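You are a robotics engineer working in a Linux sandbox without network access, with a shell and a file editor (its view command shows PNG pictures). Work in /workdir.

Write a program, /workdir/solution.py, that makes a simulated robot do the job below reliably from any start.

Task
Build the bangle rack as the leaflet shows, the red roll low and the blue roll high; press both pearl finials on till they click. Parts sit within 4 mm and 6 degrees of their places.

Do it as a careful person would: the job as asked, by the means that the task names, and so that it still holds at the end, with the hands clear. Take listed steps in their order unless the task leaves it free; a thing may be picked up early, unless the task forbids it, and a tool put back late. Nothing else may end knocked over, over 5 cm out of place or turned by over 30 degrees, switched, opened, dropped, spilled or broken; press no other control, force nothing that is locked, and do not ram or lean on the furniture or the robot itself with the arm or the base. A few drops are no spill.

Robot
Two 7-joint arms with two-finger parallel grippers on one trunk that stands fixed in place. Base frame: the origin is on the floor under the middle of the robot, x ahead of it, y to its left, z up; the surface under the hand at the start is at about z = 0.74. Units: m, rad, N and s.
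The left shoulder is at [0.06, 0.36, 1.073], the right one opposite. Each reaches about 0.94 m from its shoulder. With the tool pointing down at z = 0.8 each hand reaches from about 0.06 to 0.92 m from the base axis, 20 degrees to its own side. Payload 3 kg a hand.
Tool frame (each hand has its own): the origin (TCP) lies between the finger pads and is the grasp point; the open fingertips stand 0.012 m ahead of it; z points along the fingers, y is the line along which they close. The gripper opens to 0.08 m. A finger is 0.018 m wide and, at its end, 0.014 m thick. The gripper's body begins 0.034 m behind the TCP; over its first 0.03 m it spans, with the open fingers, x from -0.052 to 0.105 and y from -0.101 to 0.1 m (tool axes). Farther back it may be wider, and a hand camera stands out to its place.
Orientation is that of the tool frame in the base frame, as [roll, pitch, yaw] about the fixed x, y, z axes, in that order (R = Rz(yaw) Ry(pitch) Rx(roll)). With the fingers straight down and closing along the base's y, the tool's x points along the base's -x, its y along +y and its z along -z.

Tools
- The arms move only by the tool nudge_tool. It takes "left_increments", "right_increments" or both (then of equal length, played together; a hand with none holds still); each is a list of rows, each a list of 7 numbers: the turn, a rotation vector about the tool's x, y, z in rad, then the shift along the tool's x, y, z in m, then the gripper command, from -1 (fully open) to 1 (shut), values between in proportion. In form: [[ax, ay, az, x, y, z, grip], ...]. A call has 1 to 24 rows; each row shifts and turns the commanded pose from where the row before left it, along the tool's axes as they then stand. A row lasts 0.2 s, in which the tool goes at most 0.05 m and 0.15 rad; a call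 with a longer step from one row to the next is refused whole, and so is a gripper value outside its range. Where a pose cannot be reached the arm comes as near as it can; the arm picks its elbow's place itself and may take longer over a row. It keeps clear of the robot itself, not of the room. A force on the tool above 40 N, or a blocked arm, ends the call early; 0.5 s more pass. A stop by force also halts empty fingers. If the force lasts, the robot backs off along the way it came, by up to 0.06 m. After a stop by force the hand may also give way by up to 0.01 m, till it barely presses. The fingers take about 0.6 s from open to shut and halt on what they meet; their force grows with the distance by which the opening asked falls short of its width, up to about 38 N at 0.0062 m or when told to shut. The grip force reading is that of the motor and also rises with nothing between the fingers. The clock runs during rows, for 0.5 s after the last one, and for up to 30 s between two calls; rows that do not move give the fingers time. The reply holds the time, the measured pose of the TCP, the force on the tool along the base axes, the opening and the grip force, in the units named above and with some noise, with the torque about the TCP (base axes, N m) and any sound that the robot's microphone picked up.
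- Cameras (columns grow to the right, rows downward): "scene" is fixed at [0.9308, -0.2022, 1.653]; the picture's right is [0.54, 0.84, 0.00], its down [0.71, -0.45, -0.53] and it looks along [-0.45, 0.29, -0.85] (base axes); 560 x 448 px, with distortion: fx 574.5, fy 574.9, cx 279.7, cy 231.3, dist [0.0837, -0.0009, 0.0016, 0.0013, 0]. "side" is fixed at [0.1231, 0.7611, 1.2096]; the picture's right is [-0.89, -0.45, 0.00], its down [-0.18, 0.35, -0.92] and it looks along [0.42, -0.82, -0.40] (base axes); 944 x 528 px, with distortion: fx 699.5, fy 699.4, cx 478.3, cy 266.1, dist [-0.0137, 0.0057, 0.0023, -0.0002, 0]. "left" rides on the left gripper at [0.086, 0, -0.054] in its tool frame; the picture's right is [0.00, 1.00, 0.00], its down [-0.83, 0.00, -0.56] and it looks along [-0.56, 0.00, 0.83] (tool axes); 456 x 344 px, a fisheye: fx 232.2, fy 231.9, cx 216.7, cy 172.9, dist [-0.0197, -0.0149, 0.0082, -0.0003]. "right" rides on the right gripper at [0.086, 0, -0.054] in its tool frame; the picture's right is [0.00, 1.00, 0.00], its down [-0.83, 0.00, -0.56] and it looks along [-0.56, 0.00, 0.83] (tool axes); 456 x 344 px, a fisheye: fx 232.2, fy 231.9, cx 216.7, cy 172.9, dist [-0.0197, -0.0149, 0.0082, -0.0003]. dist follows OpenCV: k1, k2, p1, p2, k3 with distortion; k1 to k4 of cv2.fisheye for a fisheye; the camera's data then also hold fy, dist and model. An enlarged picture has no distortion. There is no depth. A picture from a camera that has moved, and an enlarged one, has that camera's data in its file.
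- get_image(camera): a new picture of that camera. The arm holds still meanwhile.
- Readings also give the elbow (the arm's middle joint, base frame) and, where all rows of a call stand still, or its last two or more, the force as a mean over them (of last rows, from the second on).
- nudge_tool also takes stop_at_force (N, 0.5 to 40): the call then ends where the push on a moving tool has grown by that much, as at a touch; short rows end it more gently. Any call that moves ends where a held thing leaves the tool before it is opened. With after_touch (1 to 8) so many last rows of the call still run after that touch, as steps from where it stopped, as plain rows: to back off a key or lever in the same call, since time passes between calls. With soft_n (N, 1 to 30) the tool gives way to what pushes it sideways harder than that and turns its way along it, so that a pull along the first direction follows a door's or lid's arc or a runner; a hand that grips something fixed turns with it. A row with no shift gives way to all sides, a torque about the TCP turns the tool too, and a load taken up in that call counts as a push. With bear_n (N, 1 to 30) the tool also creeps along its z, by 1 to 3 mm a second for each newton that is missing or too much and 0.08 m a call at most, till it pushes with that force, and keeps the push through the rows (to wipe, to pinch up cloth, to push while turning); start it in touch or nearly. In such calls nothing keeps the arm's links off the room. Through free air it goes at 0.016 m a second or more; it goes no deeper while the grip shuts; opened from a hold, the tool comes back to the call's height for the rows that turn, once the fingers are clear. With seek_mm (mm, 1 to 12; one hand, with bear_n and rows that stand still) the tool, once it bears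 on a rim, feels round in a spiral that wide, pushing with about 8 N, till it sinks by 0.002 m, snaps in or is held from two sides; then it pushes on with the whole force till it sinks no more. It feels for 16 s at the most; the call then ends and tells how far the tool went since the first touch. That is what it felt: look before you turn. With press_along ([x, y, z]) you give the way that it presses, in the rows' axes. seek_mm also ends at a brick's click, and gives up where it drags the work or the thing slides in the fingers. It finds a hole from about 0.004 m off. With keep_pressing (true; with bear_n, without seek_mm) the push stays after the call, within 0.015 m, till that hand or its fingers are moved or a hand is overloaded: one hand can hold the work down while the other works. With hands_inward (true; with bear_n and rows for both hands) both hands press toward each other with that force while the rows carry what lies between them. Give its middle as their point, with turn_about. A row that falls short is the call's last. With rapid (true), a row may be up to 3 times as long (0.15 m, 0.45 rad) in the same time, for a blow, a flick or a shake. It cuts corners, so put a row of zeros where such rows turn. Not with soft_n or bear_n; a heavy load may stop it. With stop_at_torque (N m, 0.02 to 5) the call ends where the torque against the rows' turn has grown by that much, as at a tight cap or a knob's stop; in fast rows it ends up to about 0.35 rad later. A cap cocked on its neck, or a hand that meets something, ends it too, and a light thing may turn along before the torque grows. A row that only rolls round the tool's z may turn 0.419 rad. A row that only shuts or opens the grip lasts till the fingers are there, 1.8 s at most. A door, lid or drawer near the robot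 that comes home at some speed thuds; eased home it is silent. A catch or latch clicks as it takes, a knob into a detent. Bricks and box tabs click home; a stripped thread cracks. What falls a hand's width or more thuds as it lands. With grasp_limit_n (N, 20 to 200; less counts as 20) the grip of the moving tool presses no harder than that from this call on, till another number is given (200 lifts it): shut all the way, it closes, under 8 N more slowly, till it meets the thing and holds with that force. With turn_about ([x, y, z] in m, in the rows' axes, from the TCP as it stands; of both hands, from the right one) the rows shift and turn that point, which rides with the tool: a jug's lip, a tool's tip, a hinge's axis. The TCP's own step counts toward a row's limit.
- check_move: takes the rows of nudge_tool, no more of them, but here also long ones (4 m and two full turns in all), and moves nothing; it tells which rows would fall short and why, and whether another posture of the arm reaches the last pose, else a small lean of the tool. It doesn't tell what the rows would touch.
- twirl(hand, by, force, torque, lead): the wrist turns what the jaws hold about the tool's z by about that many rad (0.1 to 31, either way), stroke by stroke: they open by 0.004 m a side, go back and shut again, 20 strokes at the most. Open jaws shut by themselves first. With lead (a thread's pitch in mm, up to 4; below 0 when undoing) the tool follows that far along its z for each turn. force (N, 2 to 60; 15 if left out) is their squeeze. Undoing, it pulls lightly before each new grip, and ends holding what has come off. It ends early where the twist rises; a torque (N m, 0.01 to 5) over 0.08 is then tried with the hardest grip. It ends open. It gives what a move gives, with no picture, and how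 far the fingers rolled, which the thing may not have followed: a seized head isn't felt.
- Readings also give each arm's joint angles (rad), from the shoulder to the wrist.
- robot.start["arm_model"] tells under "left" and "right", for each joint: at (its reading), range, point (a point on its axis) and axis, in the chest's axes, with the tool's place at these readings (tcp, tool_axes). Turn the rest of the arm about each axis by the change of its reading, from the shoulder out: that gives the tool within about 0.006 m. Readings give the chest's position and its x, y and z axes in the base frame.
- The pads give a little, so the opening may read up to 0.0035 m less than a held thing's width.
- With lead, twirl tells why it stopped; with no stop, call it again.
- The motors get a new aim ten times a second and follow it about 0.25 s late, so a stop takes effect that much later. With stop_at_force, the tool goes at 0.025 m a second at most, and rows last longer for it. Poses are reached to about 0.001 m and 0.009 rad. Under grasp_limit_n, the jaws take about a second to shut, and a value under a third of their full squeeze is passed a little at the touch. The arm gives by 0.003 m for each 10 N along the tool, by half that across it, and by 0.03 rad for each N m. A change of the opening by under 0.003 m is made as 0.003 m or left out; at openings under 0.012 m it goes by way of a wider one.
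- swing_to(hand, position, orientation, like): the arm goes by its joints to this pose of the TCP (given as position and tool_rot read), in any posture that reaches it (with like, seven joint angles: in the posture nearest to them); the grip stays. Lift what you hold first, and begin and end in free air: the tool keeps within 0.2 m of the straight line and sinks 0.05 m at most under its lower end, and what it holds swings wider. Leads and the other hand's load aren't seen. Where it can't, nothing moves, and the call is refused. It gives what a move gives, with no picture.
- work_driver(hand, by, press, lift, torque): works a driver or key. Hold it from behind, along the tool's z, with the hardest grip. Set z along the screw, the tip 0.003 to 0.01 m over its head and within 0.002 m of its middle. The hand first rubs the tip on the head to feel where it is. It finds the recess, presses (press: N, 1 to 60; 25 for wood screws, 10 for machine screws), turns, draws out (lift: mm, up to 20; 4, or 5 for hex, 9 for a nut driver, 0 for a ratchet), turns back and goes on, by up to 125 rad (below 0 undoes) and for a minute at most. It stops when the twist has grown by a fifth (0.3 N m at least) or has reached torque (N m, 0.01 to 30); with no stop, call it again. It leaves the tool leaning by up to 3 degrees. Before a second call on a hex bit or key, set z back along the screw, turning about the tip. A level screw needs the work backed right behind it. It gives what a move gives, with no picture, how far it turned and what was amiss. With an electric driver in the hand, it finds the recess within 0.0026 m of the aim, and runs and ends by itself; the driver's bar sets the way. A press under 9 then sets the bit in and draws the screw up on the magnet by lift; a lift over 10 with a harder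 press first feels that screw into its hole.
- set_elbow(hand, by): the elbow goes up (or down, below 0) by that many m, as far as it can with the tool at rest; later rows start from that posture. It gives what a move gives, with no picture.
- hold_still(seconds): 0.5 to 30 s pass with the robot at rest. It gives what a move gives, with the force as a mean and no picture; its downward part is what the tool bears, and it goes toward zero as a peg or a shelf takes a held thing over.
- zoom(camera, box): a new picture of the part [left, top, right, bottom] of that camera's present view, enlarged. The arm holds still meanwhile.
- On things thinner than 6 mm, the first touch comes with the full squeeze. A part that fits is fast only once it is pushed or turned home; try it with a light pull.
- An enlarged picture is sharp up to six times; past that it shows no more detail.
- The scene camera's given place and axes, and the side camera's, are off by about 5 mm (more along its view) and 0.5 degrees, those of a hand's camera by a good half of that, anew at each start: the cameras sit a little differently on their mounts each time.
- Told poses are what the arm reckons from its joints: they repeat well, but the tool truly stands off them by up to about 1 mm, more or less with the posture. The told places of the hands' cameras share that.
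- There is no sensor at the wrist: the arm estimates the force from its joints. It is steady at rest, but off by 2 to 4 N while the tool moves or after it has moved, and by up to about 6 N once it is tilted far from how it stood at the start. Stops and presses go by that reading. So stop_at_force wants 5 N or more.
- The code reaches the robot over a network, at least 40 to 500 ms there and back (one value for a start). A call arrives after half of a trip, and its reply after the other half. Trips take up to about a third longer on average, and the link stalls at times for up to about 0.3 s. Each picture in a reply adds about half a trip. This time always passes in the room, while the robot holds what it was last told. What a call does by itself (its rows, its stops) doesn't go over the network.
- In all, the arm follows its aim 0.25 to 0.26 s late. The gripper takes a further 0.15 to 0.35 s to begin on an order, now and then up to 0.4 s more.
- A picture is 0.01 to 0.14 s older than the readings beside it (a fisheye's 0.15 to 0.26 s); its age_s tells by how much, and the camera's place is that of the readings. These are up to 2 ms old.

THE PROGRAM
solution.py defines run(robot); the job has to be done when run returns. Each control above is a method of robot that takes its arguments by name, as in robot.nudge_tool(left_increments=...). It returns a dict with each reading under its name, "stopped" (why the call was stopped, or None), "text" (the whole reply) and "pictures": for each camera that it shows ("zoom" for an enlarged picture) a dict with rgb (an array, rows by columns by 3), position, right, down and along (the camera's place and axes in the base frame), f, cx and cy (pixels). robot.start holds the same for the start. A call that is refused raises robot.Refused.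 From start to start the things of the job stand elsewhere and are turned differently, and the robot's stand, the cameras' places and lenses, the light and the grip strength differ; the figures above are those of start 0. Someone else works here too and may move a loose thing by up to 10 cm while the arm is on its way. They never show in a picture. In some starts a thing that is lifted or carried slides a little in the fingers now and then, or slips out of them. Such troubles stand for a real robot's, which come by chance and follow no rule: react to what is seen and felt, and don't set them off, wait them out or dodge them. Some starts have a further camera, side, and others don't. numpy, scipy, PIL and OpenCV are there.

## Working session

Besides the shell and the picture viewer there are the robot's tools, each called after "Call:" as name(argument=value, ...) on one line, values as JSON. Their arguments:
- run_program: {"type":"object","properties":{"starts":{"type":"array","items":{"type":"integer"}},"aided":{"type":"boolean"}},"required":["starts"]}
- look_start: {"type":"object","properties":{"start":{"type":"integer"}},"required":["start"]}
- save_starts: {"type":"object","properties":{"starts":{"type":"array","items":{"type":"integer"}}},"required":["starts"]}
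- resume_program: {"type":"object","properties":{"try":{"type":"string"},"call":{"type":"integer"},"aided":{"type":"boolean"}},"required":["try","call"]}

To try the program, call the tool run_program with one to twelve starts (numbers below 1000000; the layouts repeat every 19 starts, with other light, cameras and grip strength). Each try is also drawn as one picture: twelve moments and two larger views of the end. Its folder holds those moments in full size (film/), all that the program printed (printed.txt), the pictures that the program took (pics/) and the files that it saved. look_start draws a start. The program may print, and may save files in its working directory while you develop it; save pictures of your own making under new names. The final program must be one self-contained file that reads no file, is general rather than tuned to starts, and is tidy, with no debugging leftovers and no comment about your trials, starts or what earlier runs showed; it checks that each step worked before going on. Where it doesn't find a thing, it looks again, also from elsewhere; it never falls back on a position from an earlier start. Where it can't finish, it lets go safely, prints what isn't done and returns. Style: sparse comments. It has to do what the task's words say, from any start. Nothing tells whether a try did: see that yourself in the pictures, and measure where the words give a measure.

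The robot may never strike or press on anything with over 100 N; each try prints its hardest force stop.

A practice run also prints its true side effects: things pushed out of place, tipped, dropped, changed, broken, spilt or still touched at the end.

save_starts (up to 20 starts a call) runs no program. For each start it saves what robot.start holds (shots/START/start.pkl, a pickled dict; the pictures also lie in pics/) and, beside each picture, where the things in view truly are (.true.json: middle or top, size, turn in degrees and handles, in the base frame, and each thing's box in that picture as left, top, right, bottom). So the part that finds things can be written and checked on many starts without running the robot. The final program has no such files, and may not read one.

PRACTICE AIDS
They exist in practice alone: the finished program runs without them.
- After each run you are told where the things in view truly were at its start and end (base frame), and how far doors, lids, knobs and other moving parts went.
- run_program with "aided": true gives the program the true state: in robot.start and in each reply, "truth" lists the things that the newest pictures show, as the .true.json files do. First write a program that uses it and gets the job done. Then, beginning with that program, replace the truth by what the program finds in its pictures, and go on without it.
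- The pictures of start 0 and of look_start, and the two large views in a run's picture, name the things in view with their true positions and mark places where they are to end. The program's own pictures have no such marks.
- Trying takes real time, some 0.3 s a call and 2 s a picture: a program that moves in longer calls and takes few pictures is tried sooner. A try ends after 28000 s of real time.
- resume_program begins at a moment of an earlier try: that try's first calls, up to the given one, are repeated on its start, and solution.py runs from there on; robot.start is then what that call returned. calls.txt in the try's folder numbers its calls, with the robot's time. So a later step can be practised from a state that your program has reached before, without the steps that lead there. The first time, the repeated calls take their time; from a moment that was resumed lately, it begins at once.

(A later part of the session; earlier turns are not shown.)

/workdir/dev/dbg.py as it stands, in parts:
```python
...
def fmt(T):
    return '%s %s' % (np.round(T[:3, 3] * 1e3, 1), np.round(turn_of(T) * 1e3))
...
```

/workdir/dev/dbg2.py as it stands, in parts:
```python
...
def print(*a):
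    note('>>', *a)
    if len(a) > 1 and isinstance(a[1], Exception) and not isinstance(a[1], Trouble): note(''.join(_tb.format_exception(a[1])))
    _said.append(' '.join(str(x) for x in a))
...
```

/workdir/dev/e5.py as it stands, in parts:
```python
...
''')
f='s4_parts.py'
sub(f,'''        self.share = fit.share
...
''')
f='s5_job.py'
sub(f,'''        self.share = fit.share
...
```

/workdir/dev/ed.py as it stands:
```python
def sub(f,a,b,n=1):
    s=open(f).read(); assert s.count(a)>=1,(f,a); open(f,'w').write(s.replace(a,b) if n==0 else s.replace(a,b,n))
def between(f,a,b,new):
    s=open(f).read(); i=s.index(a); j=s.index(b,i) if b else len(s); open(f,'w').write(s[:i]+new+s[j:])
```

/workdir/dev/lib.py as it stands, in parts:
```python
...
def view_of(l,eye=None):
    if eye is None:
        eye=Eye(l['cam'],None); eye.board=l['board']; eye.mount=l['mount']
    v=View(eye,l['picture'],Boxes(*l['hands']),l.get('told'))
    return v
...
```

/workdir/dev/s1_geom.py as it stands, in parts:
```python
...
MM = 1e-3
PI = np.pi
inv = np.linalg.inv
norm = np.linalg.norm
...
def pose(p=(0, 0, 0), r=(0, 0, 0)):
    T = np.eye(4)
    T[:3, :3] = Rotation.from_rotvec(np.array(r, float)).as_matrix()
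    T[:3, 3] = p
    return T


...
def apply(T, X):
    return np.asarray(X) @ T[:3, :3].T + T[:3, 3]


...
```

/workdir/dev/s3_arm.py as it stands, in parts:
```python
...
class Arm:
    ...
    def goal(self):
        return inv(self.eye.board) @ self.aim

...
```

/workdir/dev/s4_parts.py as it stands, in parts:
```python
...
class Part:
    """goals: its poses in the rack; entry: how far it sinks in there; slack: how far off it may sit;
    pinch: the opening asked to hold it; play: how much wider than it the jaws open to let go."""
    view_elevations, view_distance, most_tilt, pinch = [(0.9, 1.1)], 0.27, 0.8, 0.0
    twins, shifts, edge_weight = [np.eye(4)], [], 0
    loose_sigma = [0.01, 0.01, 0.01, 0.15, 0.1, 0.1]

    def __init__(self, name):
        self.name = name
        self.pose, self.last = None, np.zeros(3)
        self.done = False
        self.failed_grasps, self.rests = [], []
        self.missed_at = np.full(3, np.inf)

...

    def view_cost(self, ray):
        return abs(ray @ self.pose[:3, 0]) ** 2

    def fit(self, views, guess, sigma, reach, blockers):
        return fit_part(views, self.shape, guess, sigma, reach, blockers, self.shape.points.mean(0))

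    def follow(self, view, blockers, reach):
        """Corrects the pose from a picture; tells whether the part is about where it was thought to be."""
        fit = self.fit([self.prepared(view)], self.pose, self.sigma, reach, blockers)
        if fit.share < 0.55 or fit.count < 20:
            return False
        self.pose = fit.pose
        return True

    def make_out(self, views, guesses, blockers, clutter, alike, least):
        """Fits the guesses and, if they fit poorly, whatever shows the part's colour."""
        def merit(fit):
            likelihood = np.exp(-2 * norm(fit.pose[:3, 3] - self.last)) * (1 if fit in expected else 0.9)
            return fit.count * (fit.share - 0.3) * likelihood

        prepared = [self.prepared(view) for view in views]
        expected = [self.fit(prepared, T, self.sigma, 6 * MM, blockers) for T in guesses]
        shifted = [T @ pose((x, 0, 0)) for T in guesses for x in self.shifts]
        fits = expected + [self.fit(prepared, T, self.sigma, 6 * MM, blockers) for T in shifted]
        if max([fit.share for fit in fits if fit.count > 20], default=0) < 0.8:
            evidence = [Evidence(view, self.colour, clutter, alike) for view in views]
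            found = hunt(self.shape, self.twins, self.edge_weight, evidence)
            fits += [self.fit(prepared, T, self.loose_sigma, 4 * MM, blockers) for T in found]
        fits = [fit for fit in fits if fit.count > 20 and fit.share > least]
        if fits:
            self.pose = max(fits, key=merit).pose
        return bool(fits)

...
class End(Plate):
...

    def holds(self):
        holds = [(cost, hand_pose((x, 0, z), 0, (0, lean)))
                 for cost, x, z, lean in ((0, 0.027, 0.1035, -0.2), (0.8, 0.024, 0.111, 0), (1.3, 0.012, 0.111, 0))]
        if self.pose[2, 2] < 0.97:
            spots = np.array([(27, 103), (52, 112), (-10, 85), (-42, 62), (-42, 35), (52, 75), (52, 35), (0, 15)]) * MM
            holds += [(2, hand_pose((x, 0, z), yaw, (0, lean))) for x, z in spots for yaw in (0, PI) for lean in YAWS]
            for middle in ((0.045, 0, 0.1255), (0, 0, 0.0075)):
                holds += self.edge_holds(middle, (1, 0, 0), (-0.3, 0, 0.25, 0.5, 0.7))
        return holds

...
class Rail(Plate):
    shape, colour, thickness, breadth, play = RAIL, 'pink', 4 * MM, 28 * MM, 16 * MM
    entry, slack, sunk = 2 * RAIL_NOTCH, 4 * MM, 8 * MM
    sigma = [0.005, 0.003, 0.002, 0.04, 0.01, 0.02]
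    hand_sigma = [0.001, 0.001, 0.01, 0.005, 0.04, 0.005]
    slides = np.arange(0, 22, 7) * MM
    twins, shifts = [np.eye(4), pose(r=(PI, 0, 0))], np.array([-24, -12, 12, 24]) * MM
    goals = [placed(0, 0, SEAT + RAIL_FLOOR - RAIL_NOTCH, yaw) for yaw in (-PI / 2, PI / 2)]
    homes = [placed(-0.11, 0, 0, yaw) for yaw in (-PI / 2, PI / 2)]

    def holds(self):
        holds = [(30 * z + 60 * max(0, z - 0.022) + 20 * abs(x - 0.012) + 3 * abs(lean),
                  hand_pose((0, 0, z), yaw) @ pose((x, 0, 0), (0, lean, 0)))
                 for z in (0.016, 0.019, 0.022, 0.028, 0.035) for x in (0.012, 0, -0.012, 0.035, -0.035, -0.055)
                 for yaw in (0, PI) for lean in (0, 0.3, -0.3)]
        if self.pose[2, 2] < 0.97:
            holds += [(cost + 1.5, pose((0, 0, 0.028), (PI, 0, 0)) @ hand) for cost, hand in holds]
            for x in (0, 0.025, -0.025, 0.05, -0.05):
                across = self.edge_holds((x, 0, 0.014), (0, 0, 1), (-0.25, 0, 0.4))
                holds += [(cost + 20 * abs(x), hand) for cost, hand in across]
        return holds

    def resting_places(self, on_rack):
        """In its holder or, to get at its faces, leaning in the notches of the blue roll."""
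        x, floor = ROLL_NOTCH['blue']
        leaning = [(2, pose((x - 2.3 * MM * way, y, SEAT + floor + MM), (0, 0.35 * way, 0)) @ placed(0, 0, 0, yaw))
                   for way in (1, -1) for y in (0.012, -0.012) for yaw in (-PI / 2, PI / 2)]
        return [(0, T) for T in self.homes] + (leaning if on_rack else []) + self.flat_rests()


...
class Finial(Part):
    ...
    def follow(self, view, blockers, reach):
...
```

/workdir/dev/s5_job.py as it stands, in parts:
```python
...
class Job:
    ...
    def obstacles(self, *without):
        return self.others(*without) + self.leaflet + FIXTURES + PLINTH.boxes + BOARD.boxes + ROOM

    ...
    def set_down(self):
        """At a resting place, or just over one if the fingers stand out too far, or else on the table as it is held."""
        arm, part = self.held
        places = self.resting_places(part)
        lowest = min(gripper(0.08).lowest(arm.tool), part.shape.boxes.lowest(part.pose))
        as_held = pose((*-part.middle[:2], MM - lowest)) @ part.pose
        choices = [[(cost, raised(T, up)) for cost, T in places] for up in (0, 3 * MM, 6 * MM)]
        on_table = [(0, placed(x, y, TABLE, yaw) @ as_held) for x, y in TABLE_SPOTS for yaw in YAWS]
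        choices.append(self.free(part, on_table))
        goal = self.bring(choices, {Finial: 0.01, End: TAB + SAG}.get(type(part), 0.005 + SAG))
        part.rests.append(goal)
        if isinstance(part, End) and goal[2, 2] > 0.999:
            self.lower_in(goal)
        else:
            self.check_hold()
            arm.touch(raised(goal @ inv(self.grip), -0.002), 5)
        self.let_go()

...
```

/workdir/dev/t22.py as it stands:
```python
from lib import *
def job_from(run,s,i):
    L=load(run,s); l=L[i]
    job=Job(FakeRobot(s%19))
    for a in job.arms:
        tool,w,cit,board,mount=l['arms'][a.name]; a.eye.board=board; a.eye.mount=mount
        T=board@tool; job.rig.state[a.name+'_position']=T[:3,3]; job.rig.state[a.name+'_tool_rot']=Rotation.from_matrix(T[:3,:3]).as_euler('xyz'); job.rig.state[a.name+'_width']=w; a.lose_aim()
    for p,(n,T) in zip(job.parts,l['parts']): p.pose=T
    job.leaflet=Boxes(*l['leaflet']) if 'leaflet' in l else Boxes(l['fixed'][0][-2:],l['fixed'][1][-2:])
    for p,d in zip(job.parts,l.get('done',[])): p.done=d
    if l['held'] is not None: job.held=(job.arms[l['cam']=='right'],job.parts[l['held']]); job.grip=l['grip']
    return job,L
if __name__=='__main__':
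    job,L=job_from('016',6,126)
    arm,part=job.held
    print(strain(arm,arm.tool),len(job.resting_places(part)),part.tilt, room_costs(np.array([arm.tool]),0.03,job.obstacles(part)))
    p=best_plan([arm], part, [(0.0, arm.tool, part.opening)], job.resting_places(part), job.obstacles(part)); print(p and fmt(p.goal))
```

Call:
run_program(starts=[1000,1001,1002,1003,1004,1005,1006,1007,1008,1009,1010,1011])

```text
start 1000: the program ran to its end; ended at 1025 s after 540 calls; force stops 0; side effects: none; picture: runs/026_start1000/film.png
truly, at the start (base frame, m): rack end middle [0.483, 0.19, 0.822], turned -90.0 degrees; rack end middle [0.473, -0.11, 0.822], turned 90.0 degrees; tie rail middle [0.328, 0.04, 0.766], turned -90.0 degrees; bangle roll middle [0.476, 0.242, 0.767], turned -175.0 degrees; bangle roll middle [0.485, -0.149, 0.767], turned 169.0 degrees; pearl finial middle [0.541, 0.077, 0.76], turned 31.0 degrees; pearl finial middle [0.244, -0.124, 0.748], turned 98.0 degrees; bangle rack leaflet middle [0.714, -0.011, 0.873], turned -84.0 degrees; rack plinth middle [0.438, 0.04, 0.763], turned -90.0 degrees; grey work board middle [0.438, 0.04, 0.755], turned -90.0 degrees
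truly, at the end (base frame, m): rack end middle [0.443, 0.115, 0.827], turned -90.0 degrees; rack end middle [0.443, -0.035, 0.826], turned -90.0 degrees; tie rail middle [0.438, 0.04, 0.855], turned -90.0 degrees; bangle roll middle [0.396, 0.038, 0.839], turned 90.0 degrees; bangle roll middle [0.481, 0.038, 0.879], turned 90.0 degrees; pearl finial middle [0.498, 0.115, 0.897], turned 21.0 degrees; pearl finial middle [0.498, -0.035, 0.897], turned 162.0 degrees
trouble: the left hand was stopped: stopped in row 2 (left hand): the  | the rack is built

start 1001: the program ran to its end; ended at 645 s after 407 calls; force stops 0; side effects: none; picture: runs/026_start1001/film.png
truly, at the start (base frame, m): rack end middle [0.633, 0.09, 0.822], turned -90.0 degrees; rack end middle [0.623, -0.21, 0.822], turned 90.0 degrees; tie rail middle [0.478, -0.06, 0.766], turned -90.0 degrees; bangle roll middle [0.573, 0.136, 0.767], turned 167.0 degrees; bangle roll middle [0.532, -0.26, 0.767], turned -169.0 degrees; pearl finial middle [0.706, -0.032, 0.76], turned 39.0 degrees; pearl finial middle [0.655, -0.337, 0.76], turned 154.0 degrees; rack plinth middle [0.588, -0.06, 0.763], turned -90.0 degrees; grey work board middle [0.588, -0.06, 0.755], turned -90.0 degrees
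truly, at the end (base frame, m): rack end middle [0.593, 0.015, 0.826], turned -90.0 degrees; rack end middle [0.593, -0.135, 0.827], turned -90.0 degrees; tie rail middle [0.589, -0.06, 0.855], turned -90.0 degrees; bangle roll middle [0.547, -0.06, 0.839], turned 90.0 degrees; bangle roll middle [0.63, -0.059, 0.879], turned -90.0 degrees; pearl finial middle [0.648, -0.135, 0.897], turned 39.0 degrees; pearl finial middle [0.648, 0.015, 0.897], turned 142.0 degrees
the rack is built

start 1002: the program ran to its end; ended at 803 s after 437 calls; force stops 0; side effects: none; picture: runs/026_start1002/film.png
truly, at the start (base frame, m): rack end middle [0.583, 0.09, 0.822], turned -90.0 degrees; rack end middle [0.573, -0.21, 0.822], turned 90.0 degrees; tie rail middle [0.428, -0.06, 0.766], turned -90.0 degrees; bangle roll middle [0.436, 0.142, 0.767], turned -177.0 degrees; bangle roll middle [0.528, -0.354, 0.765], turned 82.0 degrees; pearl finial middle [0.403, 0.004, 0.76], turned 177.0 degrees; pearl finial middle [0.422, -0.18, 0.76], turned -72.0 degrees; rack plinth middle [0.538, -0.06, 0.763], turned -90.0 degrees; grey work board middle [0.538, -0.06, 0.755], turned -90.0 degrees
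truly, at the end (base frame, m): rack end middle [0.543, 0.015, 0.826], turned -90.0 degrees; rack end middle [0.543, -0.135, 0.827], turned -90.0 degrees; tie rail middle [0.539, -0.06, 0.855], turned -90.0 degrees; bangle roll middle [0.496, -0.06, 0.839], turned -90.0 degrees; bangle roll middle [0.58, -0.059, 0.879], turned 90.0 degrees; pearl finial middle [0.598, 0.015, 0.897], turned -168.0 degrees; pearl finial middle [0.598, -0.134, 0.897], turned -97.0 degrees
the rack is built

start 1003: the program ran to its end; ended at 720 s after 475 calls; force stops 0; side effects: none; picture: runs/026_start1003/film.png
truly, at the start (base frame, m): rack end middle [0.683, 0.09, 0.822], turned -90.0 degrees; rack end middle [0.673, -0.21, 0.822], turned 90.0 degrees; tie rail middle [0.528, -0.06, 0.766], turned -90.0 degrees; bangle roll middle [0.59, 0.145, 0.767], turned -12.0 degrees; bangle roll middle [0.572, -0.333, 0.767], turned 87.0 degrees; pearl finial middle [0.72, 0.261, 0.748], turned 47.0 degrees; pearl finial middle [0.748, -0.161, 0.76], turned 60.0 degrees; rack plinth middle [0.638, -0.06, 0.763], turned -90.0 degrees; grey work board middle [0.638, -0.06, 0.755], turned -90.0 degrees; bangle rack leaflet middle [0.948, -0.12, 0.873], turned -96.0 degrees
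truly, at the end (base frame, m): rack end middle [0.643, 0.015, 0.826], turned -90.0 degrees; rack end middle [0.643, -0.135, 0.826], turned -89.0 degrees; tie rail middle [0.638, -0.06, 0.855], turned -90.0 degrees; bangle roll middle [0.597, -0.061, 0.839], turned -90.0 degrees; bangle roll middle [0.681, -0.059, 0.879], turned 90.0 degrees; pearl finial middle [0.698, 0.015, 0.897], turned -23.0 degrees; pearl finial middle [0.698, -0.134, 0.897], turned 62.0 degrees
the rack is built

start 1004: the program ran to its end; ended at 648 s after 430 calls; force stops 0; side effects: none; picture: runs/026_start1004/film.png
truly, at the start (base frame, m): rack end middle [0.583, 0.19, 0.822], turned -90.0 degrees; rack end middle [0.573, -0.11, 0.822], turned 90.0 degrees; tie rail middle [0.428, 0.04, 0.766], turned -90.0 degrees; bangle roll middle [0.568, 0.267, 0.771], turned -169.0 degrees; bangle roll middle [0.466, -0.229, 0.767], turned 160.0 degrees; pearl finial middle [0.546, 0.331, 0.748], turned -104.0 degrees; pearl finial middle [0.605, 0.164, 0.76], turned -94.0 degrees; rack plinth middle [0.538, 0.04, 0.763], turned -90.0 degrees; bangle rack leaflet middle [0.84, 0.095, 0.873], turned -93.0 degrees; grey work board middle [0.538, 0.04, 0.755], turned -90.0 degrees
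truly, at the end (base frame, m): rack end middle [0.543, 0.115, 0.826], turned -90.0 degrees; rack end middle [0.543, -0.035, 0.826], turned -90.0 degrees; tie rail middle [0.539, 0.041, 0.855], turned -90.0 degrees; bangle roll middle [0.497, 0.04, 0.839], turned 90.0 degrees; bangle roll middle [0.581, 0.041, 0.879], turned 90.0 degrees; pearl finial middle [0.598, -0.035, 0.897], turned -102.0 degrees; pearl finial middle [0.598, 0.115, 0.897], turned -111.0 degrees
trouble: the finial is not seen where it lay | the rack is built

start 1005: the program ran to its end; ended at 905 s after 619 calls; force stops 0; side effects: none; picture: runs/026_start1005/film.png
truly, at the start (base frame, m): rack end middle [0.683, 0.19, 0.822], turned -90.0 degrees; rack end middle [0.673, -0.11, 0.822], turned 90.0 degrees; tie rail middle [0.528, 0.04, 0.766], turned -90.0 degrees; bangle roll middle [0.711, 0.314, 0.767], turned 155.0 degrees; bangle roll middle [0.639, -0.354, 0.755], turned 155.0 degrees; pearl finial middle [0.787, 0.128, 0.749], turned -157.0 degrees; pearl finial middle [0.76, 0.007, 0.76], turned 151.0 degrees; rack plinth middle [0.638, 0.04, 0.763], turned -90.0 degrees; grey work board middle [0.638, 0.04, 0.755], turned -90.0 degrees
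truly, at the end (base frame, m): rack end middle [0.645, 0.115, 0.826], turned -90.0 degrees; rack end middle [0.645, -0.034, 0.827], turned -90.0 degrees; tie rail middle [0.64, 0.041, 0.855], turned -90.0 degrees; bangle roll middle [0.597, 0.04, 0.839], turned 90.0 degrees; bangle roll middle [0.682, 0.041, 0.879], turned 90.0 degrees; pearl finial middle [0.7, 0.115, 0.897], turned -156.0 degrees; pearl finial middle [0.7, -0.034, 0.897], turned 149.0 degrees
trouble: the right hand was stopped: stopped in row 4 (right hand): th | trouble: the left hand was stopped: stopped in row 4 (left hand): the  | trouble: the tie rail cannot be put down as it is held | trouble: the tie rail cannot be put down as it is held | trouble: the right hand was stopped: stopped in row 10 (right hand): t | the rack is built

start 1006: the program ran to its end; ended at 870 s after 584 calls; force stops 0; side effects: none; picture: runs/026_start1006/film.png
truly, at the start (base frame, m): rack end middle [0.533, 0.19, 0.822], turned -90.0 degrees; rack end middle [0.523, -0.11, 0.822], turned 90.0 degrees; tie rail middle [0.378, 0.04, 0.766], turned -90.0 degrees; bangle roll middle [0.421, 0.317, 0.767], turned -5.0 degrees; bangle roll middle [0.382, -0.181, 0.767], turned 115.0 degrees; pearl finial middle [0.653, 0.193, 0.748], turned 116.0 degrees; pearl finial middle [0.424, 0.226, 0.76], turned 80.0 degrees; bangle rack leaflet middle [0.759, -0.032, 0.873], turned -89.0 degrees; rack plinth middle [0.488, 0.04, 0.763], turned -90.0 degrees; grey work board middle [0.488, 0.04, 0.755], turned -90.0 degrees
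truly, at the end (base frame, m): rack end middle [0.492, 0.115, 0.826], turned -90.0 degrees; rack end middle [0.492, -0.035, 0.827], turned -90.0 degrees; tie rail middle [0.487, 0.04, 0.855], turned -90.0 degrees; bangle roll middle [0.445, 0.04, 0.839], turned -90.0 degrees; bangle roll middle [0.529, 0.041, 0.879], turned 90.0 degrees; pearl finial middle [0.547, -0.035, 0.897], turned -120.0 degrees; pearl finial middle [0.547, 0.115, 0.897], turned 65.0 degrees
the rack is built

start 1007: the program ran to its end; ended at 767 s after 440 calls; force stops 0; side effects: none; picture: runs/026_start1007/film.png
truly, at the start (base frame, m): rack end middle [0.583, 0.19, 0.822], turned -90.0 degrees; rack end middle [0.573, -0.11, 0.822], turned 90.0 degrees; tie rail middle [0.428, 0.04, 0.766], turned -90.0 degrees; bangle roll middle [0.508, 0.275, 0.771], turned -15.0 degrees; bangle roll middle [0.541, -0.255, 0.765], turned -95.0 degrees; pearl finial middle [0.387, 0.033, 0.748], turned 174.0 degrees; pearl finial middle [0.403, -0.006, 0.76], turned -99.0 degrees; rack plinth middle [0.538, 0.04, 0.763], turned -90.0 degrees; grey work board middle [0.538, 0.04, 0.755], turned -90.0 degrees; bangle rack leaflet middle [0.843, 0.131, 0.873], turned -89.0 degrees
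truly, at the end (base frame, m): rack end middle [0.543, 0.115, 0.826], turned -90.0 degrees; rack end middle [0.543, -0.035, 0.826], turned -90.0 degrees; tie rail middle [0.538, 0.04, 0.855], turned -90.0 degrees; bangle roll middle [0.496, 0.041, 0.839], turned -90.0 degrees; bangle roll middle [0.58, 0.041, 0.879], turned -90.0 degrees; pearl finial middle [0.598, 0.116, 0.897], turned -113.0 degrees; pearl finial middle [0.598, -0.035, 0.897], turned -115.0 degrees
the rack is built

start 1008: the program ran to its end; ended at 813 s after 516 calls; force stops 0; side effects: none; picture: runs/026_start1008/film.png
truly, at the start (base frame, m): rack end middle [0.583, 0.19, 0.822], turned -90.0 degrees; rack end middle [0.573, -0.11, 0.822], turned 90.0 degrees; tie rail middle [0.428, 0.04, 0.766], turned -90.0 degrees; bangle roll middle [0.523, 0.307, 0.767], turned 7.0 degrees; bangle roll middle [0.528, -0.17, 0.767], turned -13.0 degrees; pearl finial middle [0.664, 0.236, 0.76], turned -129.0 degrees; pearl finial middle [0.36, 0.125, 0.749], turned 56.0 degrees; rack plinth middle [0.538, 0.04, 0.763], turned -90.0 degrees; grey work board middle [0.538, 0.04, 0.755], turned -90.0 degrees; bangle rack leaflet middle [0.804, 0.103, 0.873], turned -88.0 degrees
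truly, at the end (base frame, m): rack end middle [0.543, 0.116, 0.827], turned -90.0 degrees; rack end middle [0.543, -0.035, 0.826], turned -90.0 degrees; tie rail middle [0.539, 0.04, 0.855], turned -90.0 degrees; bangle roll middle [0.497, 0.04, 0.839], turned -90.0 degrees; bangle roll middle [0.58, 0.041, 0.879], turned -90.0 degrees; pearl finial middle [0.598, -0.035, 0.897], turned -142.0 degrees; pearl finial middle [0.598, 0.116, 0.897], turned -22.0 degrees
trouble: the finial does not go into its place | the rack is built

start 1009: the program ran to its end; ended at 906 s after 503 calls; force stops 0; side effects: none; picture: runs/026_start1009/film.png
truly, at the start (base frame, m): rack end middle [0.533, 0.14, 0.822], turned -90.0 degrees; rack end middle [0.523, -0.16, 0.822], turned 90.0 degrees; tie rail middle [0.378, -0.01, 0.766], turned -90.0 degrees; bangle roll middle [0.553, 0.396, 0.755], turned -16.0 degrees; bangle roll middle [0.377, -0.235, 0.767], turned 56.0 degrees; pearl finial middle [0.323, 0.052, 0.748], turned -142.0 degrees; pearl finial middle [0.513, -0.304, 0.748], turned 60.0 degrees; rack plinth middle [0.488, -0.01, 0.763], turned -90.0 degrees; grey work board middle [0.488, -0.01, 0.755], turned -90.0 degrees; bangle rack leaflet middle [0.801, -0.042, 0.873], turned -97.0 degrees
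truly, at the end (base frame, m): rack end middle [0.493, 0.065, 0.827], turned -90.0 degrees; rack end middle [0.493, -0.085, 0.826], turned -90.0 degrees; tie rail middle [0.489, -0.01, 0.855], turned -90.0 degrees; bangle roll middle [0.446, -0.01, 0.839], turned -90.0 degrees; bangle roll middle [0.53, -0.01, 0.879], turned 90.0 degrees; pearl finial middle [0.548, 0.064, 0.897], turned 143.0 degrees; pearl finial middle [0.548, -0.085, 0.897], turned 128.0 degrees
the rack is built

start 1010: the program ran to its end; ended at 804 s after 484 calls; force stops 0; side effects: none; picture: runs/026_start1010/film.png
truly, at the start (base frame, m): rack end middle [0.583, 0.09, 0.822], turned -90.0 degrees; rack end middle [0.573, -0.21, 0.822], turned 90.0 degrees; tie rail middle [0.428, -0.06, 0.766], turned -90.0 degrees; bangle roll middle [0.443, 0.2, 0.767], turned -123.0 degrees; bangle roll middle [0.558, -0.295, 0.77], turned 0.0 degrees; pearl finial middle [0.421, 0.07, 0.76], turned -61.0 degrees; pearl finial middle [0.542, -0.338, 0.76], turned -60.0 degrees; bangle rack leaflet middle [0.796, -0.072, 0.873], turned -89.0 degrees; rack plinth middle [0.538, -0.06, 0.763], turned -90.0 degrees; grey work board middle [0.538, -0.06, 0.755], turned -90.0 degrees
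truly, at the end (base frame, m): rack end middle [0.543, 0.015, 0.827], turned -90.0 degrees; rack end middle [0.543, -0.135, 0.826], turned -90.0 degrees; tie rail middle [0.538, -0.06, 0.855], turned -90.0 degrees; bangle roll middle [0.496, -0.06, 0.839], turned -90.0 degrees; bangle roll middle [0.58, -0.059, 0.879], turned 90.0 degrees; pearl finial middle [0.598, 0.014, 0.897], turned -54.0 degrees; pearl finial middle [0.598, -0.135, 0.897], turned -58.0 degrees
trouble: the left hand was stopped: stopped in row 5 (left hand): the  | trouble: the right hand was stopped: stopped in row 4 (right hand): th | trouble: the finial is not seen where it lay | the rack is built

start 1011: the program ran to its end; ended at 652 s after 382 calls; force stops 0; side effects: none; picture: runs/026_start1011/film.png
truly, at the start (base frame, m): rack end middle [0.483, 0.19, 0.822], turned -90.0 degrees; rack end middle [0.473, -0.11, 0.822], turned 90.0 degrees; tie rail middle [0.328, 0.04, 0.766], turned -90.0 degrees; bangle roll middle [0.533, 0.44, 0.755], turned 169.0 degrees; bangle roll middle [0.474, -0.246, 0.766], turned 70.0 degrees; pearl finial middle [0.324, 0.259, 0.76], turned 107.0 degrees; pearl finial middle [0.344, -0.083, 0.76], turned 69.0 degrees; bangle rack leaflet middle [0.718, -0.032, 0.873], turned -87.0 degrees; rack plinth middle [0.438, 0.04, 0.763], turned -90.0 degrees; grey work board middle [0.438, 0.04, 0.755], turned -90.0 degrees
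truly, at the end (base frame, m): rack end middle [0.443, 0.115, 0.826], turned -90.0 degrees; rack end middle [0.443, -0.034, 0.827], turned -90.0 degrees; tie rail middle [0.438, 0.041, 0.855], turned -90.0 degrees; bangle roll middle [0.395, 0.04, 0.839], turned 90.0 degrees; bangle roll middle [0.48, 0.041, 0.879], turned 90.0 degrees; pearl finial middle [0.498, 0.116, 0.897], turned 107.0 degrees; pearl finial middle [0.498, -0.034, 0.897], turned 129.0 degrees
the rack is built
```

```bash
cd /workdir/runs; for s in 026_*; do echo $s snaps $(grep -c 'heard: snap' $s/notes.txt) $(grep maxrss $s/notes.txt) $(grep -o 'heard: [a-z ]*' $s/notes.txt | sort | uniq -c | tr -s ' \n' ' ') $(grep -c -E 'leant|ELBOW' $s/notes.txt); done; cat 026_start1005/printed.txt | cut -c1-300; grep -v -E 'hole n|calibrate' 026_start1005/notes.txt | cut -c1-190 | sed -n 8,110p
```

```text
026_start1000 snaps 2 maxrss 323 cpu 58 2 heard: snap 0
026_start1001 snaps 2 maxrss 303 cpu 30 2 heard: snap 0
026_start1002 snaps 2 maxrss 335 cpu 39 2 heard: snap 0
026_start1003 snaps 2 maxrss 303 cpu 40 2 heard: snap 0
026_start1004 snaps 2 maxrss 303 cpu 40 2 heard: snap 0
026_start1005 snaps 2 maxrss 358 cpu 65 2 heard: snap 1 heard: thud 0
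026_start1006 snaps 2 maxrss 313 cpu 69 2 heard: snap 0
026_start1007 snaps 2 maxrss 303 cpu 32 2 heard: snap 0
026_start1008 snaps 2 maxrss 303 cpu 45 2 heard: snap 0
026_start1009 snaps 2 maxrss 303 cpu 36 2 heard: snap 0
026_start1010 snaps 2 maxrss 331 cpu 37 2 heard: snap 1 heard: thud 0
026_start1011 snaps 2 maxrss 303 cpu 59 2 heard: snap 0
trouble: the right hand was stopped: stopped in row 4 (right hand): th | trouble: the left hand was stopped: stopped in row 4 (left hand): the  | trouble: the tie rail cannot be put down as it is held | trouble: the tie rail cannot be put down as it is held | trouble: the right hand was stopped: sto
#74 t108 study_finial True finial L18 sh 0.22  hole 0.0
#74 t108 spot True finial L18 sh 0.22 
#84 t127 study_finial True finial L20 sh 0.50  hole 0.0
#84 t127 spot True finial L20 sh 0.50 
#92 t142 study_finial True finial L22 sh 0.23  hole 0.0
#92 take finial right c0.98 hand [121.9 -32.4  13.3   1.3   0.    0. ] w0.034 to [  20. -235.] t0
#98 t152 confirm finial L23 sh 0.06 
#100 t156 touch False tool [122.  -33.1  13.1] F [ 2.1 -2.7  1.9]
#104 t159 check_hold finial L24 sh 0.19  tool [122.3 -33.   43.6] F [ 2.6 -0.9  0.6] w 0.0166 grip [-0.9  0.1  5.9]
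#105 t164 bring [  20. -235.    7.] [0. 0. 0.]
#107 t165 check_hold finial L25 sh 0.27  tool [  20.2 -236.3   22.1] F [4.5 0.4 1.2] w 0.0166 grip [-0.8  0.1  5.9]
#109 t168 touch True tool [  20.1 -236.2   13.5] F [ 3.3 -0.5  1.5]
#121 t185 study_finial True finial L27 sh 0.17  hole 0.0
#131 t206 study_finial True finial L29 sh 0.30  hole 0.0
#131 take finial left c1.56 hand [152.9  88.3   5.3   0.    0.    0. ] w0.024 to [ 50. 390.] t0
#138 t220 confirm finial L30 sh 0.23 
#141 t229 touch False tool [153.5  87.7   5.1] F [1.1 0.5 0.9]
#145 t233 check_hold finial L31 sh 0.22  tool [153.5  87.7  64.9] F [0.2 0.6 0.5] w 0.0164 grip [4.4 0.  8. ]
#146 t238 bring [ 50. 390.  -5.] [0. 0. 0.]
#148 t239 check_hold finial L32 sh 0.25  tool [ 55.1 389.9  11.4] F [1.  0.2 0.6] w 0.0164 grip [4.3 0.  8.1]
#150 t242 touch True tool [ 55.1 390.    4.6] F [0.8 0.5 1.3]
#162 t259 study_finial True finial L34 sh 0.42  hole 0.0
#162 t259 clear_ahead  cpu16.2
#172 t273 study True left end L36 sh 0.99  off 85.6
#172 take left end left c0.21 hand [ 67.7 150.1 104.1  -0.   -0.   -0.2] w0.030 to [ 0. 75.] t0
#176 t277 confirm left end L37 sh 0.92 
#178 t281 touch False tool [ 67.7 149.5 103.1] F [0.2 0.1 0.9]
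#182 t284 check_hold left end L38 sh 0.32  tool [ 67.6 149.8 133.4] F [ 1.5  0.9 -0.9] w 0.0078 grip [44.1 -0.3 96.4]
#183 t286 bring [ 0. 75.  4.] [0. 0. 0.]
#185 t287 check_hold left end L39 sh 0.32  tool [ 26.8  75.  144.7] F [ 0.5  1.8 -0.5] w 0.0078 grip [46.1 -0.6 95.7]
#186 t287 seen_goal L40 sh 0.99 shift [ 0.2 -0.2 -0.2]
#190 t294 touch True tool [ 28.7  74.8 107.8] F [0.7 0.4 1. ]
#192 t295 check_hold left end L41 sh 0.37  tool [ 28.7  74.8 107.8] F [0.6 0.5 1.2] w 0.0078 grip [46.5 -0.5 95.6]
#205 t312 study True left end L43 sh 0.95  off 0.9
#205 t312 build left end done True
#205 t312 clear_ahead  cpu2.7
#216 t330 study True right end L45 sh 0.94  off 180.4
#216 take right end right c0.82 hand [  13.1 -150.1  104.4    3.1    0.    -0.2] w0.030 to [  0. -75.] t0
#222 t337 confirm right end L46 sh 0.94 
#224 t341 touch False tool [  12.5 -150.3  104.3] F [ 3.6 -1.8  1.5]
#228 t344 check_hold right end L47 sh 0.68  tool [  12.7 -150.   133.1] F [ 4.9 -2.9 -0.4] w 0.0076 grip [ 42.7   0.7 124.4]
   #229 nudge_tool ['stopped in row 4 (right hand): the held thing left the tool; the commanded pose is now the measured one']
>> trouble: the right hand was stopped: stopped in row 4 (right hand): the held thing left the tool; the commanded pose is now the measured one
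#231 t348 recover 
#238 t357 spot True right end L49 sh 0.84  cpu3.5
#247 t373 study True right end L51 sh 0.98  off 184.2
#247 take right end right c0.79 hand [ -42.4 -149.4   95.6    3.1   -0.     0.2] w0.030 to [  0. -75.] t0
#253 t384 confirm right end L52 sh 0.94 
#255 t388 touch False tool [ -44.4 -149.8   94.4] F [2.6 0.2 1.6]
#259 t391 check_hold right end L53 sh 0.47  tool [ -43.6 -149.3  124.6] F [ 2.8  0.3 -2. ] w 0.0078 grip [48.5  0.2 95.9]
#261 t399 bring [  0. -75.   4.] [0. 0. 0.]
#263 t400 check_hold right end L54 sh 0.45  tool [ 28.  -74.2 146.2] F [ 3.4 -1.2 -0.8] w 0.0078 grip [48.5  0.2 95.6]
#264 t400 seen_goal L55 sh 0.82 shift [0.  0.5 0.1]
#268 t407 touch True tool [ 28.5 -74.6 107.1] F [ 2.6 -0.4  0.6]
#270 t408 check_hold right end L56 sh 0.40  tool [ 28.5 -74.7 107.1] F [ 2.4 -0.4  0.3] w 0.0078 grip [48.8  0.2 95.4]
#283 t424 study True right end L58 sh 0.99  off 1.0
#283 t424 build right end done True cpu4.6
#283 t424 clear_ahead  cpu2.7
#293 t442 study True tie rail L60 sh 0.82  off 141.1
#293 take tie rail left c0.61 hand [-109.7   12.3   16.4   -1.6    0.    -0. ] w0.020 to [0. 0.] t0
#300 t452 confirm tie rail L61 sh 0.82 
#302 t456 touch False tool [-109.9   12.4   15.5] F [0.6 0.  0.4]
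#306 t459 check_hold tie rail L62 sh 0.90  tool [-110.    12.7   45.5] F [ 0.6 -0.2  0.6] w 0.0036 grip [-11.3  -0.2  16.5]
   #307 nudge_tool ['stopped in row 4 (left hand): the held thing left the tool; the commanded pose is now the measured one']
>> trouble: the left hand was stopped: stopped in row 4 (left hand): the held thing left the tool; the commanded pose is now the measured one
#309 t463 recover 
#317 t474 spot True tie rail L64 sh 0.82 
#331 t497 study True tie rail L67 sh 0.00  off 142.3 cpu3.5
#331 take tie rail right c0.61 hand [-108.6   -2.9   14.2    1.6    0.    -0. ] w0.020 to [0. 0.] t0
#337 t507 confirm tie rail L68 sh 0.58 
#339 t510 touch False tool [-106.2   -2.4   14.8] F [ 1.2 -1.7  0.1]
#343 t514 check_hold tie rail L69 sh 0.57  tool [-106.5   -2.3   44.8] F [ 2.4 -2.4 -0.3] w 0.0036 grip [-12.2   0.2  11. ]
>> trouble: the tie rail cannot be put down as it is held
#346 t516 check_hold tie rail L70 sh 1.00  tool [-106.4   -3.    64.4] F [ 3.1 -1.6 -0.9] w 0.0036 grip [-12.3   0.1  11.4]
#347 t519 bring [ 44.3  12.  123. ] [  275.  -275. -1553.]
#349 t520 check_hold tie rail L71 sh 0.34  tool [ 40.7  -0.6 159.9] F [3.9 1.7 0.7] w 0.0036 grip [-12.3   0.1  11.5]
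#351 t524 touch True tool [ 40.9  -0.4 135.5] F [3.2 0.9 2.6]
#354 t527 recover 
#361 t539 study True tie rail L73 sh 0.85  off 59.5
#361 take tie rail right c0.62 hand [ 38.8  -0.2 137.1   1.6  -0.5  -0. ] w0.020 to [0. 0.] t0
#365 t544 confirm tie rail L74 sh 0.82 
#367 t548 touch False tool [ 38.7  -0.5 136. ] F [2.3 2.  0. ]
#371 t551 check_hold tie rail L75 sh 0.22  tool [ 38.6  -0.8 165.4] F [ 1.1  0.3 -1.6] w 0.0036 grip [-12.4   0.2  11.7]
>> trouble: the tie rail cannot be put down as it is held
#374 t553 check_hold tie rail L76 sh 0.24  tool [ 38.6  -0.7 185. ] F [ 0.8  1.5 -1.2] w 0.0036 grip [-12.5   0.2  11.7]
#375 t556 bring [-110.    0.    0.] [    0.     0. -1571.]
#377 t557 check_hold tie rail L77 sh 1.00  tool [-109.8  -12.6   37. ] F [3.9 0.4 0.4] w 0.0036 grip [-12.6   0.2  11.9]
#379 t560 touch True tool [-109.3  -12.7   26.3] F [ 1.8 -0.1  1.6]
#382 t564 recover 
#387 t570 study False tie rail L78 sh 1.00  off 132.6
#393 t576 spot True tie rail L80 sh 0.75 
#401 t589 study True tie rail L82 sh 0.81  off 139.9
#401 take tie rail right c0.61 hand [-108.1  -12.9   16.4    1.6   -0.    -0. ] w0.020 to [0. 0.] t0
#407 t598 confirm tie rail L83 sh 0.78 
#409 t602 touch False tool [-108.4  -13.8   18.5] F [ 2.3 -1.1 -0.6]
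#413 t605 check_hold tie rail L84 sh 0.97  tool [-107.7  -13.6   48.7] F [ 4.4 -0.7 -1.5] w 0.0032 grip [-11.6   0.3  27.6]
#414 t608 bring [ 0.  0. 89.] [   0.    0. 1571.]
#416 t609 check_hold tie rail L85 sh 0.95  tool [  0.8 -11.5 164.3] F [ 2.5 -0.6  0.2] w 0.0032 grip [-11.5   0.4  27.3]
#417 t609 seen_goal L86 sh 0.86 shift [0.7 0.8 0.2]
#421 t616 touch True tool [  2.  -10.4 122.1] F [ 3.2 -0.3  0.7]
#423 t617 check_hold tie rail L87 sh 0.96  tool [  2.1 -10.4 122.1] F [ 3.2 -0.2  0.4] w 0.0032 grip [-10.5   0.2  31.1]
#433 t632 study True tie rail L89 sh 0.84  off 2.3
#433 t632 build tie rail done True cpu4.9
```

```bash
cd /workdir/dev; cat t42.py; python3 t42.py 026 1005:62,64,66,67,68,69,70,73,74,75,77,78,82,83,84,87
```

```text
# RUN start:index ... -> pictures with the program's estimates
from lib import *
SH={'end':END,'rail':RAIL,'roll':ROLL,'finial':PEARL}
ims=[]
for a in sys.argv[2:]:
    s,ii=a.split(':'); L=load(sys.argv[1],s)
    for i in ii.split(','):
        l=L[int(i)]; v=view_of(l)
        im=draw(v,[(SH[n.split()[-1]],T) for n,T in l['parts'] if T is not None and n!='finial'][:3],1)
        h,w=im.shape[:2]; k=min(400/w,330/h); im=cv2.resize(im,None,fx=k,fy=k,interpolation=cv2.INTER_AREA)
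        cv2.putText(im,'%s:%s'%(s,i),(2,14),0,0.5,(255,0,0),2); ims.append(im)
sheet(ims,4)
```

View /workdir/dev/v.png

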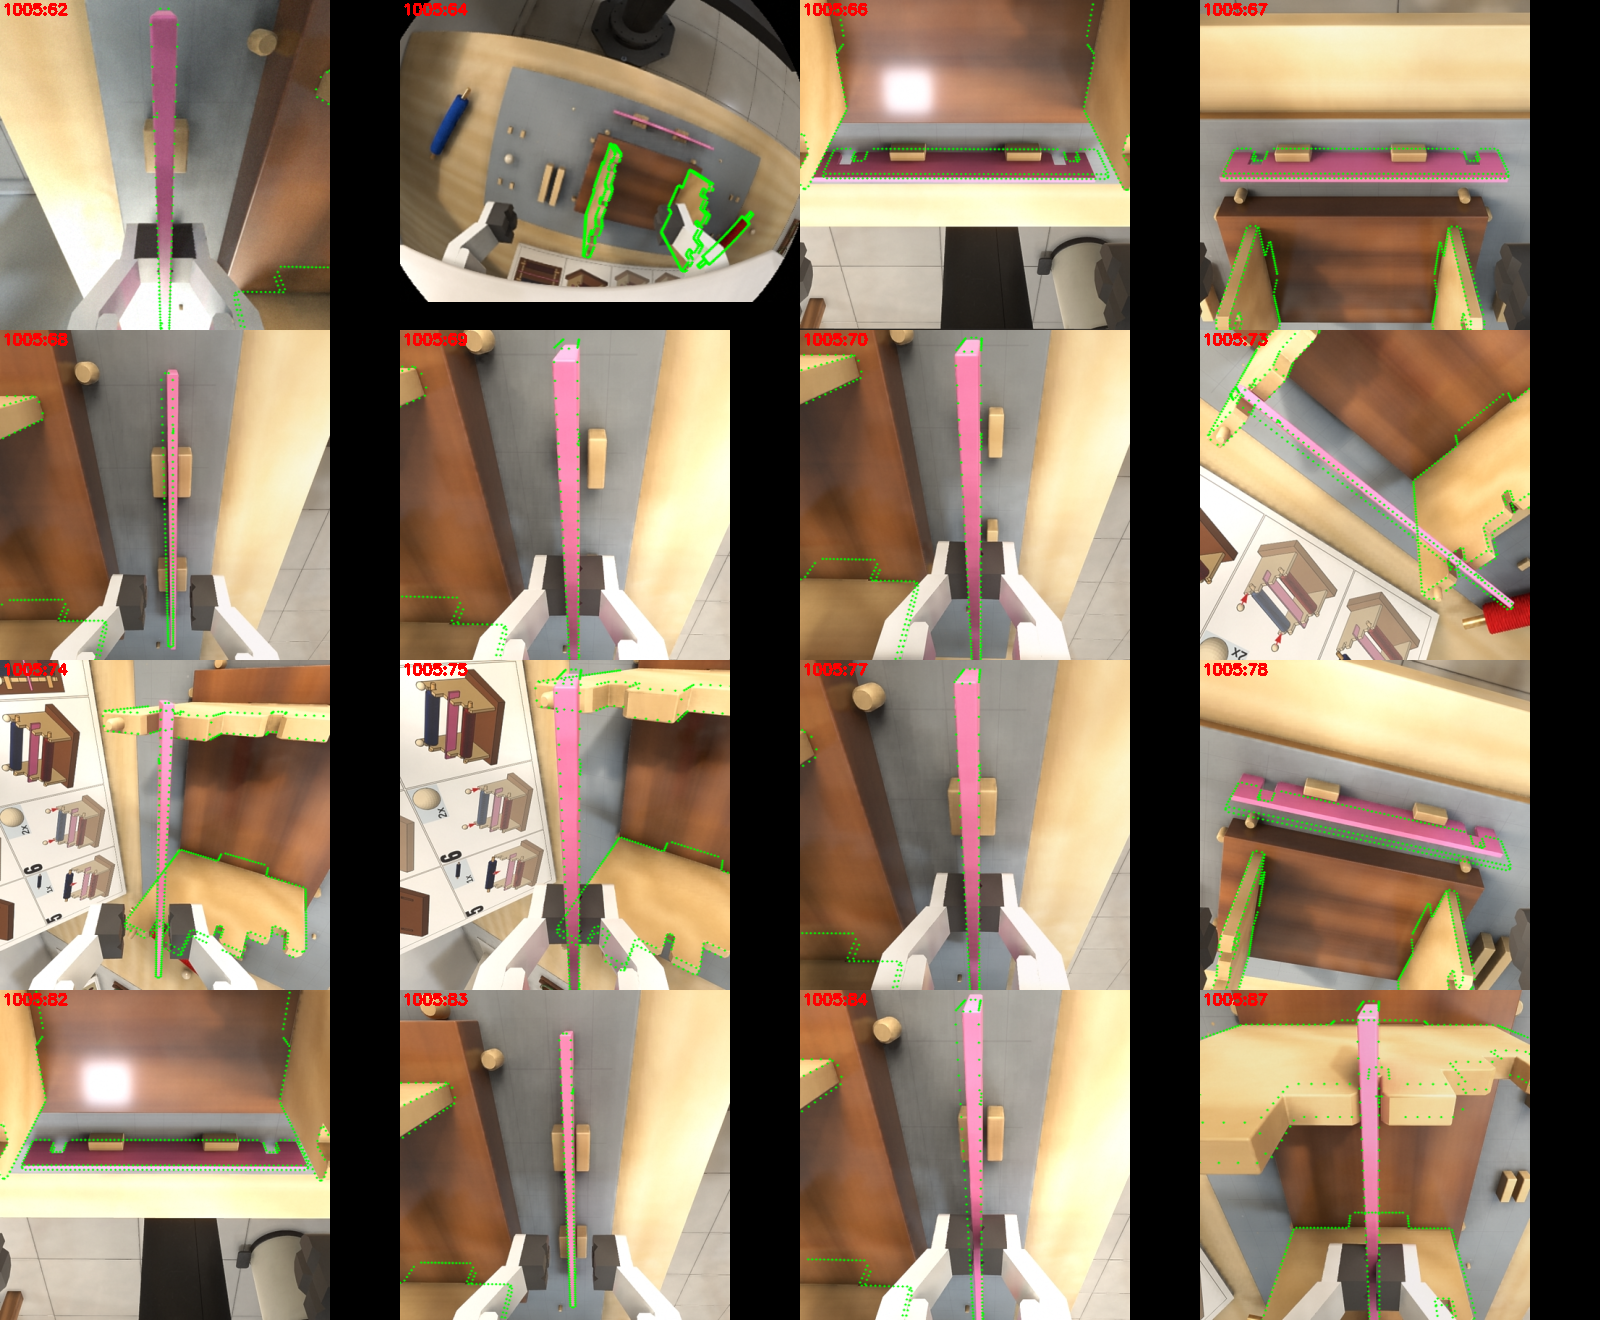

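```bash
cd /workdir/dev; cat > e6.py <<'EOF'
from ed import *
f='s4_parts.py'
sub(f,"    twins, shifts, edge_weight = [np.eye(4)], [], 0\n","    twins, edge_weight = [np.eye(4)], 0\n")
sub(f,'''        shifted = [T @ pose((x, 0, 0)) for T in guesses for x in self.shifts]
        fits = expected + [self.fit(prepared, T, self.sigma, 6 * MM, blockers) for T in shifted]
''','''        variants = [T for guess in guesses for T in self.variants(guess)]
        fits = expected + [self.fit(prepared, T, self.sigma, 6 * MM, blockers) for T in variants]
''')
sub(f,'''    def view_cost(self, ray):
        return abs(ray''','''    def variants(self, guess):
        return []

    def view_cost(self, ray):
        return abs(ray''')
sub(f,"    twins, shifts = [np.eye(4), pose(r=(PI, 0, 0))], np.array([-24, -12, 12, 24]) * MM\n","    twins = [np.eye(4), pose(r=(PI, 0, 0))]\n")
sub(f,'''    def holds(self):
        holds = [(30 * z''','''    def variants(self, guess):
        """It may lie farther along itself, or stand upright in its holder."""
        along, *beside = apply(inv(self.homes[0]), guess[:3, 3])
        upright = [self.homes[0] @ pose((along + x * MM, 0, 0)) for x in (-10, 0, 10) if norm(beside) < 10 * MM]
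        return [guess @ pose((x * MM, 0, 0)) for x in (-24, -12, 12, 24)] + upright

    def holds(self):
        holds = [(30 * z''')
sub('s5_job.py','if isinstance(part, End) and goal[2, 2] > 0.999:','if isinstance(part, Plate) and goal[2, 2] > 0.999:')
EOF
python3 e6.py; cat > t58.py <<'EOF'
from t22 import *
job,L=job_from('026',1005,65)
part=job.rail
for ii in ([64,65],[65,66],[66,67]):
    V=[view_of(L[i]) for i in ii]
    print(fmt(L[ii[-1]]['parts'][2][1]),'->',end=' ')
    print(job.make_out(part,V,[part.pose],0.5),fmt(part.pose))
print(part.follow(view_of(L[68]),job.obstacles(part),4*MM),fmt(part.pose))
EOF
python3 t58.py; cd ../runs; grep -B28 -A14 'does not go' 026_start1008/notes.txt | cut -c1-170
```

```text
[-109.9    1.2   -2.8] [   13.   -12. -1572.] -> True [-110.1    9.3   -0.2] [   -0.     3. -1574.]
[-110.1    0.3   -2.8] [    2.     0. -1574.] -> True [-110.3    9.6    0.9] [   -7.     7. -1574.]
[-110.2    9.8   -3.7] [   -2.     3. -1574.] -> True [-110.2    8.9    0.6] [    7.    -5. -1575.]
True [-110.     8.1   -0.5] [   13.   -10. -1574.]
#302 t470 build blue roll done True
      hole n2 tilt 74 dark 0.089 h 9.2 miss 0.2
#311 t485 study_finial True finial L67 sh 0.42  hole 0.0
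#311 take finial left c0.62 hand [-179.2   84.6    1.5   -2.6    0.    -0. ] w0.034 to [60. 75.] t0
#318 t498 confirm finial L68 sh 0.21 
#320 t503 touch False tool [-177.8   85.5    1.8] F [1.1 0.7 2.4]
#324 t506 check_hold finial L69 sh 0.35  tool [-177.8   85.6   32.1] F [-0.3  0.5  0. ] w 0.0167 grip [-0.5  0.2  3.5]
#325 t512 bring [ 60.  75. 144.] [0. 0. 0.]
#327 t513 check_hold finial L70 sh 0.48  tool [ 60.9  75.1 169.3] F [0.8 0.2 0.8] w 0.0167 grip [-0.5  0.3  3.5]
#328 t513 seen_goal L71 sh 0.83 shift [-0.4 -0.2  0. ]
#332 t519 touch True tool [ 60.4  75.1 156.9] F [-0.2  0.3  0. ]
#334 t520 check_hold finial L72 sh 0.38  tool [ 60.5  74.9 157.2] F [-0.2  0.2  0. ] w 0.0167 grip [-0.4  0.3  3. ]
#337 t522 check_hold finial L73 sh 0.54  tool [ 60.7  74.9 169.7] F [ 1.  -0.1 -0.6] w 0.0167 grip [-0.4  0.3  3.1]
#338 t522 seen_goal L74 sh 0.86 shift [-0.2 -0.  -0.1]
#342 t528 touch True tool [ 60.2  75.1 157. ] F [-1.   0.3  2.2]
#344 t529 check_hold finial L75 sh 0.42  tool [ 60.3  75.1 157. ] F [-0.9  0.4  1.6] w 0.0167 grip [-0.4  0.3  3. ]
#347 t532 check_hold finial L76 sh 0.56  tool [ 60.5  75.1 168.9] F [-0.8  2.1 -0.9] w 0.0167 grip [-0.5  0.4  3.1]
#348 t532 seen_goal L77 sh 0.82 shift [-0.5 -0.1  0. ]
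#352 t537 touch True tool [ 60.1  74.9 157.2] F [-0.7 -0.6  0.5]
   #353 nudge_tool ['the left tool went since the first touch: [0.0004, 0.0018, -0.0007]']
#353 t555 seek tool [ 60.7  77.  156.3]
#355 t556 check_hold finial L78 sh 0.52  tool [ 61.   77.4 156.4] F [-1.5  0.5  8.1] w 0.0167 grip [-0.2  0.3  2.5]
#360 t560 check_hold finial L79 sh 0.62  tool [ 61.   77.2 169. ] F [-0.2  0.8  0.2] w 0.0167 grip [-0.3  0.3  2.6]
#361 t560 seen_goal L80 sh 0.83 shift [-0.1 -0.3 -0. ]
#365 t566 touch True tool [ 60.3  75.1 156.6] F [0.2 1.  0.9]
   #366 nudge_tool ['the left tool went since the first touch: [0.0019, 0.0013, -0.0009]']
#366 t583 seek tool [ 62.9  75.8 155.7]
#368 t585 check_hold finial L81 sh 0.38  tool [ 62.8  75.9 155.7] F [-1.3  0.9  9.2] w 0.0167 grip [-0.2  0.3  2.1]
>> trouble: the finial does not go into its place
#374 t590 check_hold finial L82 sh 0.42  tool [ 62.3  75.  187.6] F [1.1 0.6 0.1] w 0.0163 grip [0.2 0.4 1.9]
#375 t594 bring [ 20. 235.  10.] [0. 0. 0.]
#377 t595 check_hold finial L83 sh 0.19  tool [ 19.7 235.4  21.4] F [-0.9  1.6  1.7] w 0.0167 grip [-0.9  0.3  2.4]
#379 t598 touch False tool [ 20.9 235.9  11.7] F [-0.1 -0.8  1.7]
#382 t602 recover 
      hole n2 tilt 118 dark 3.141 h 9.1 miss 0.4
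#392 t618 study_finial True finial L85 sh 0.04  hole 120.0
#392 take finial left c6.40 hand [ 32.6 233.4  15.6  -0.6   0.    0.4] w0.034 to [-30. 350.] t78
#398 t629 confirm finial L86 sh 0.17 
#400 t634 touch False tool [ 32.8 234.1  15.9] F [0.8 0.4 1. ]
#404 t637 check_hold finial L87 sh 0.39  tool [ 32.8 233.8  45.7] F [0.3 0.5 0.2] w 0.0167 grip [-0.2  0.2  7.8]
#405 t641 bring [-30. 350.  -3.] [ 1054. -1054.  1301.]
#407 t642 check_hold finial L88 sh 0.39  tool [-29.9 352.8  14.8] F [ 0.7  1.  -0.5] w 0.0167 grip [0.  0.3 8. ]
#409 t646 touch True tool [-30.4 352.9   4.5] F [-0.5  0.5  0.7]
```

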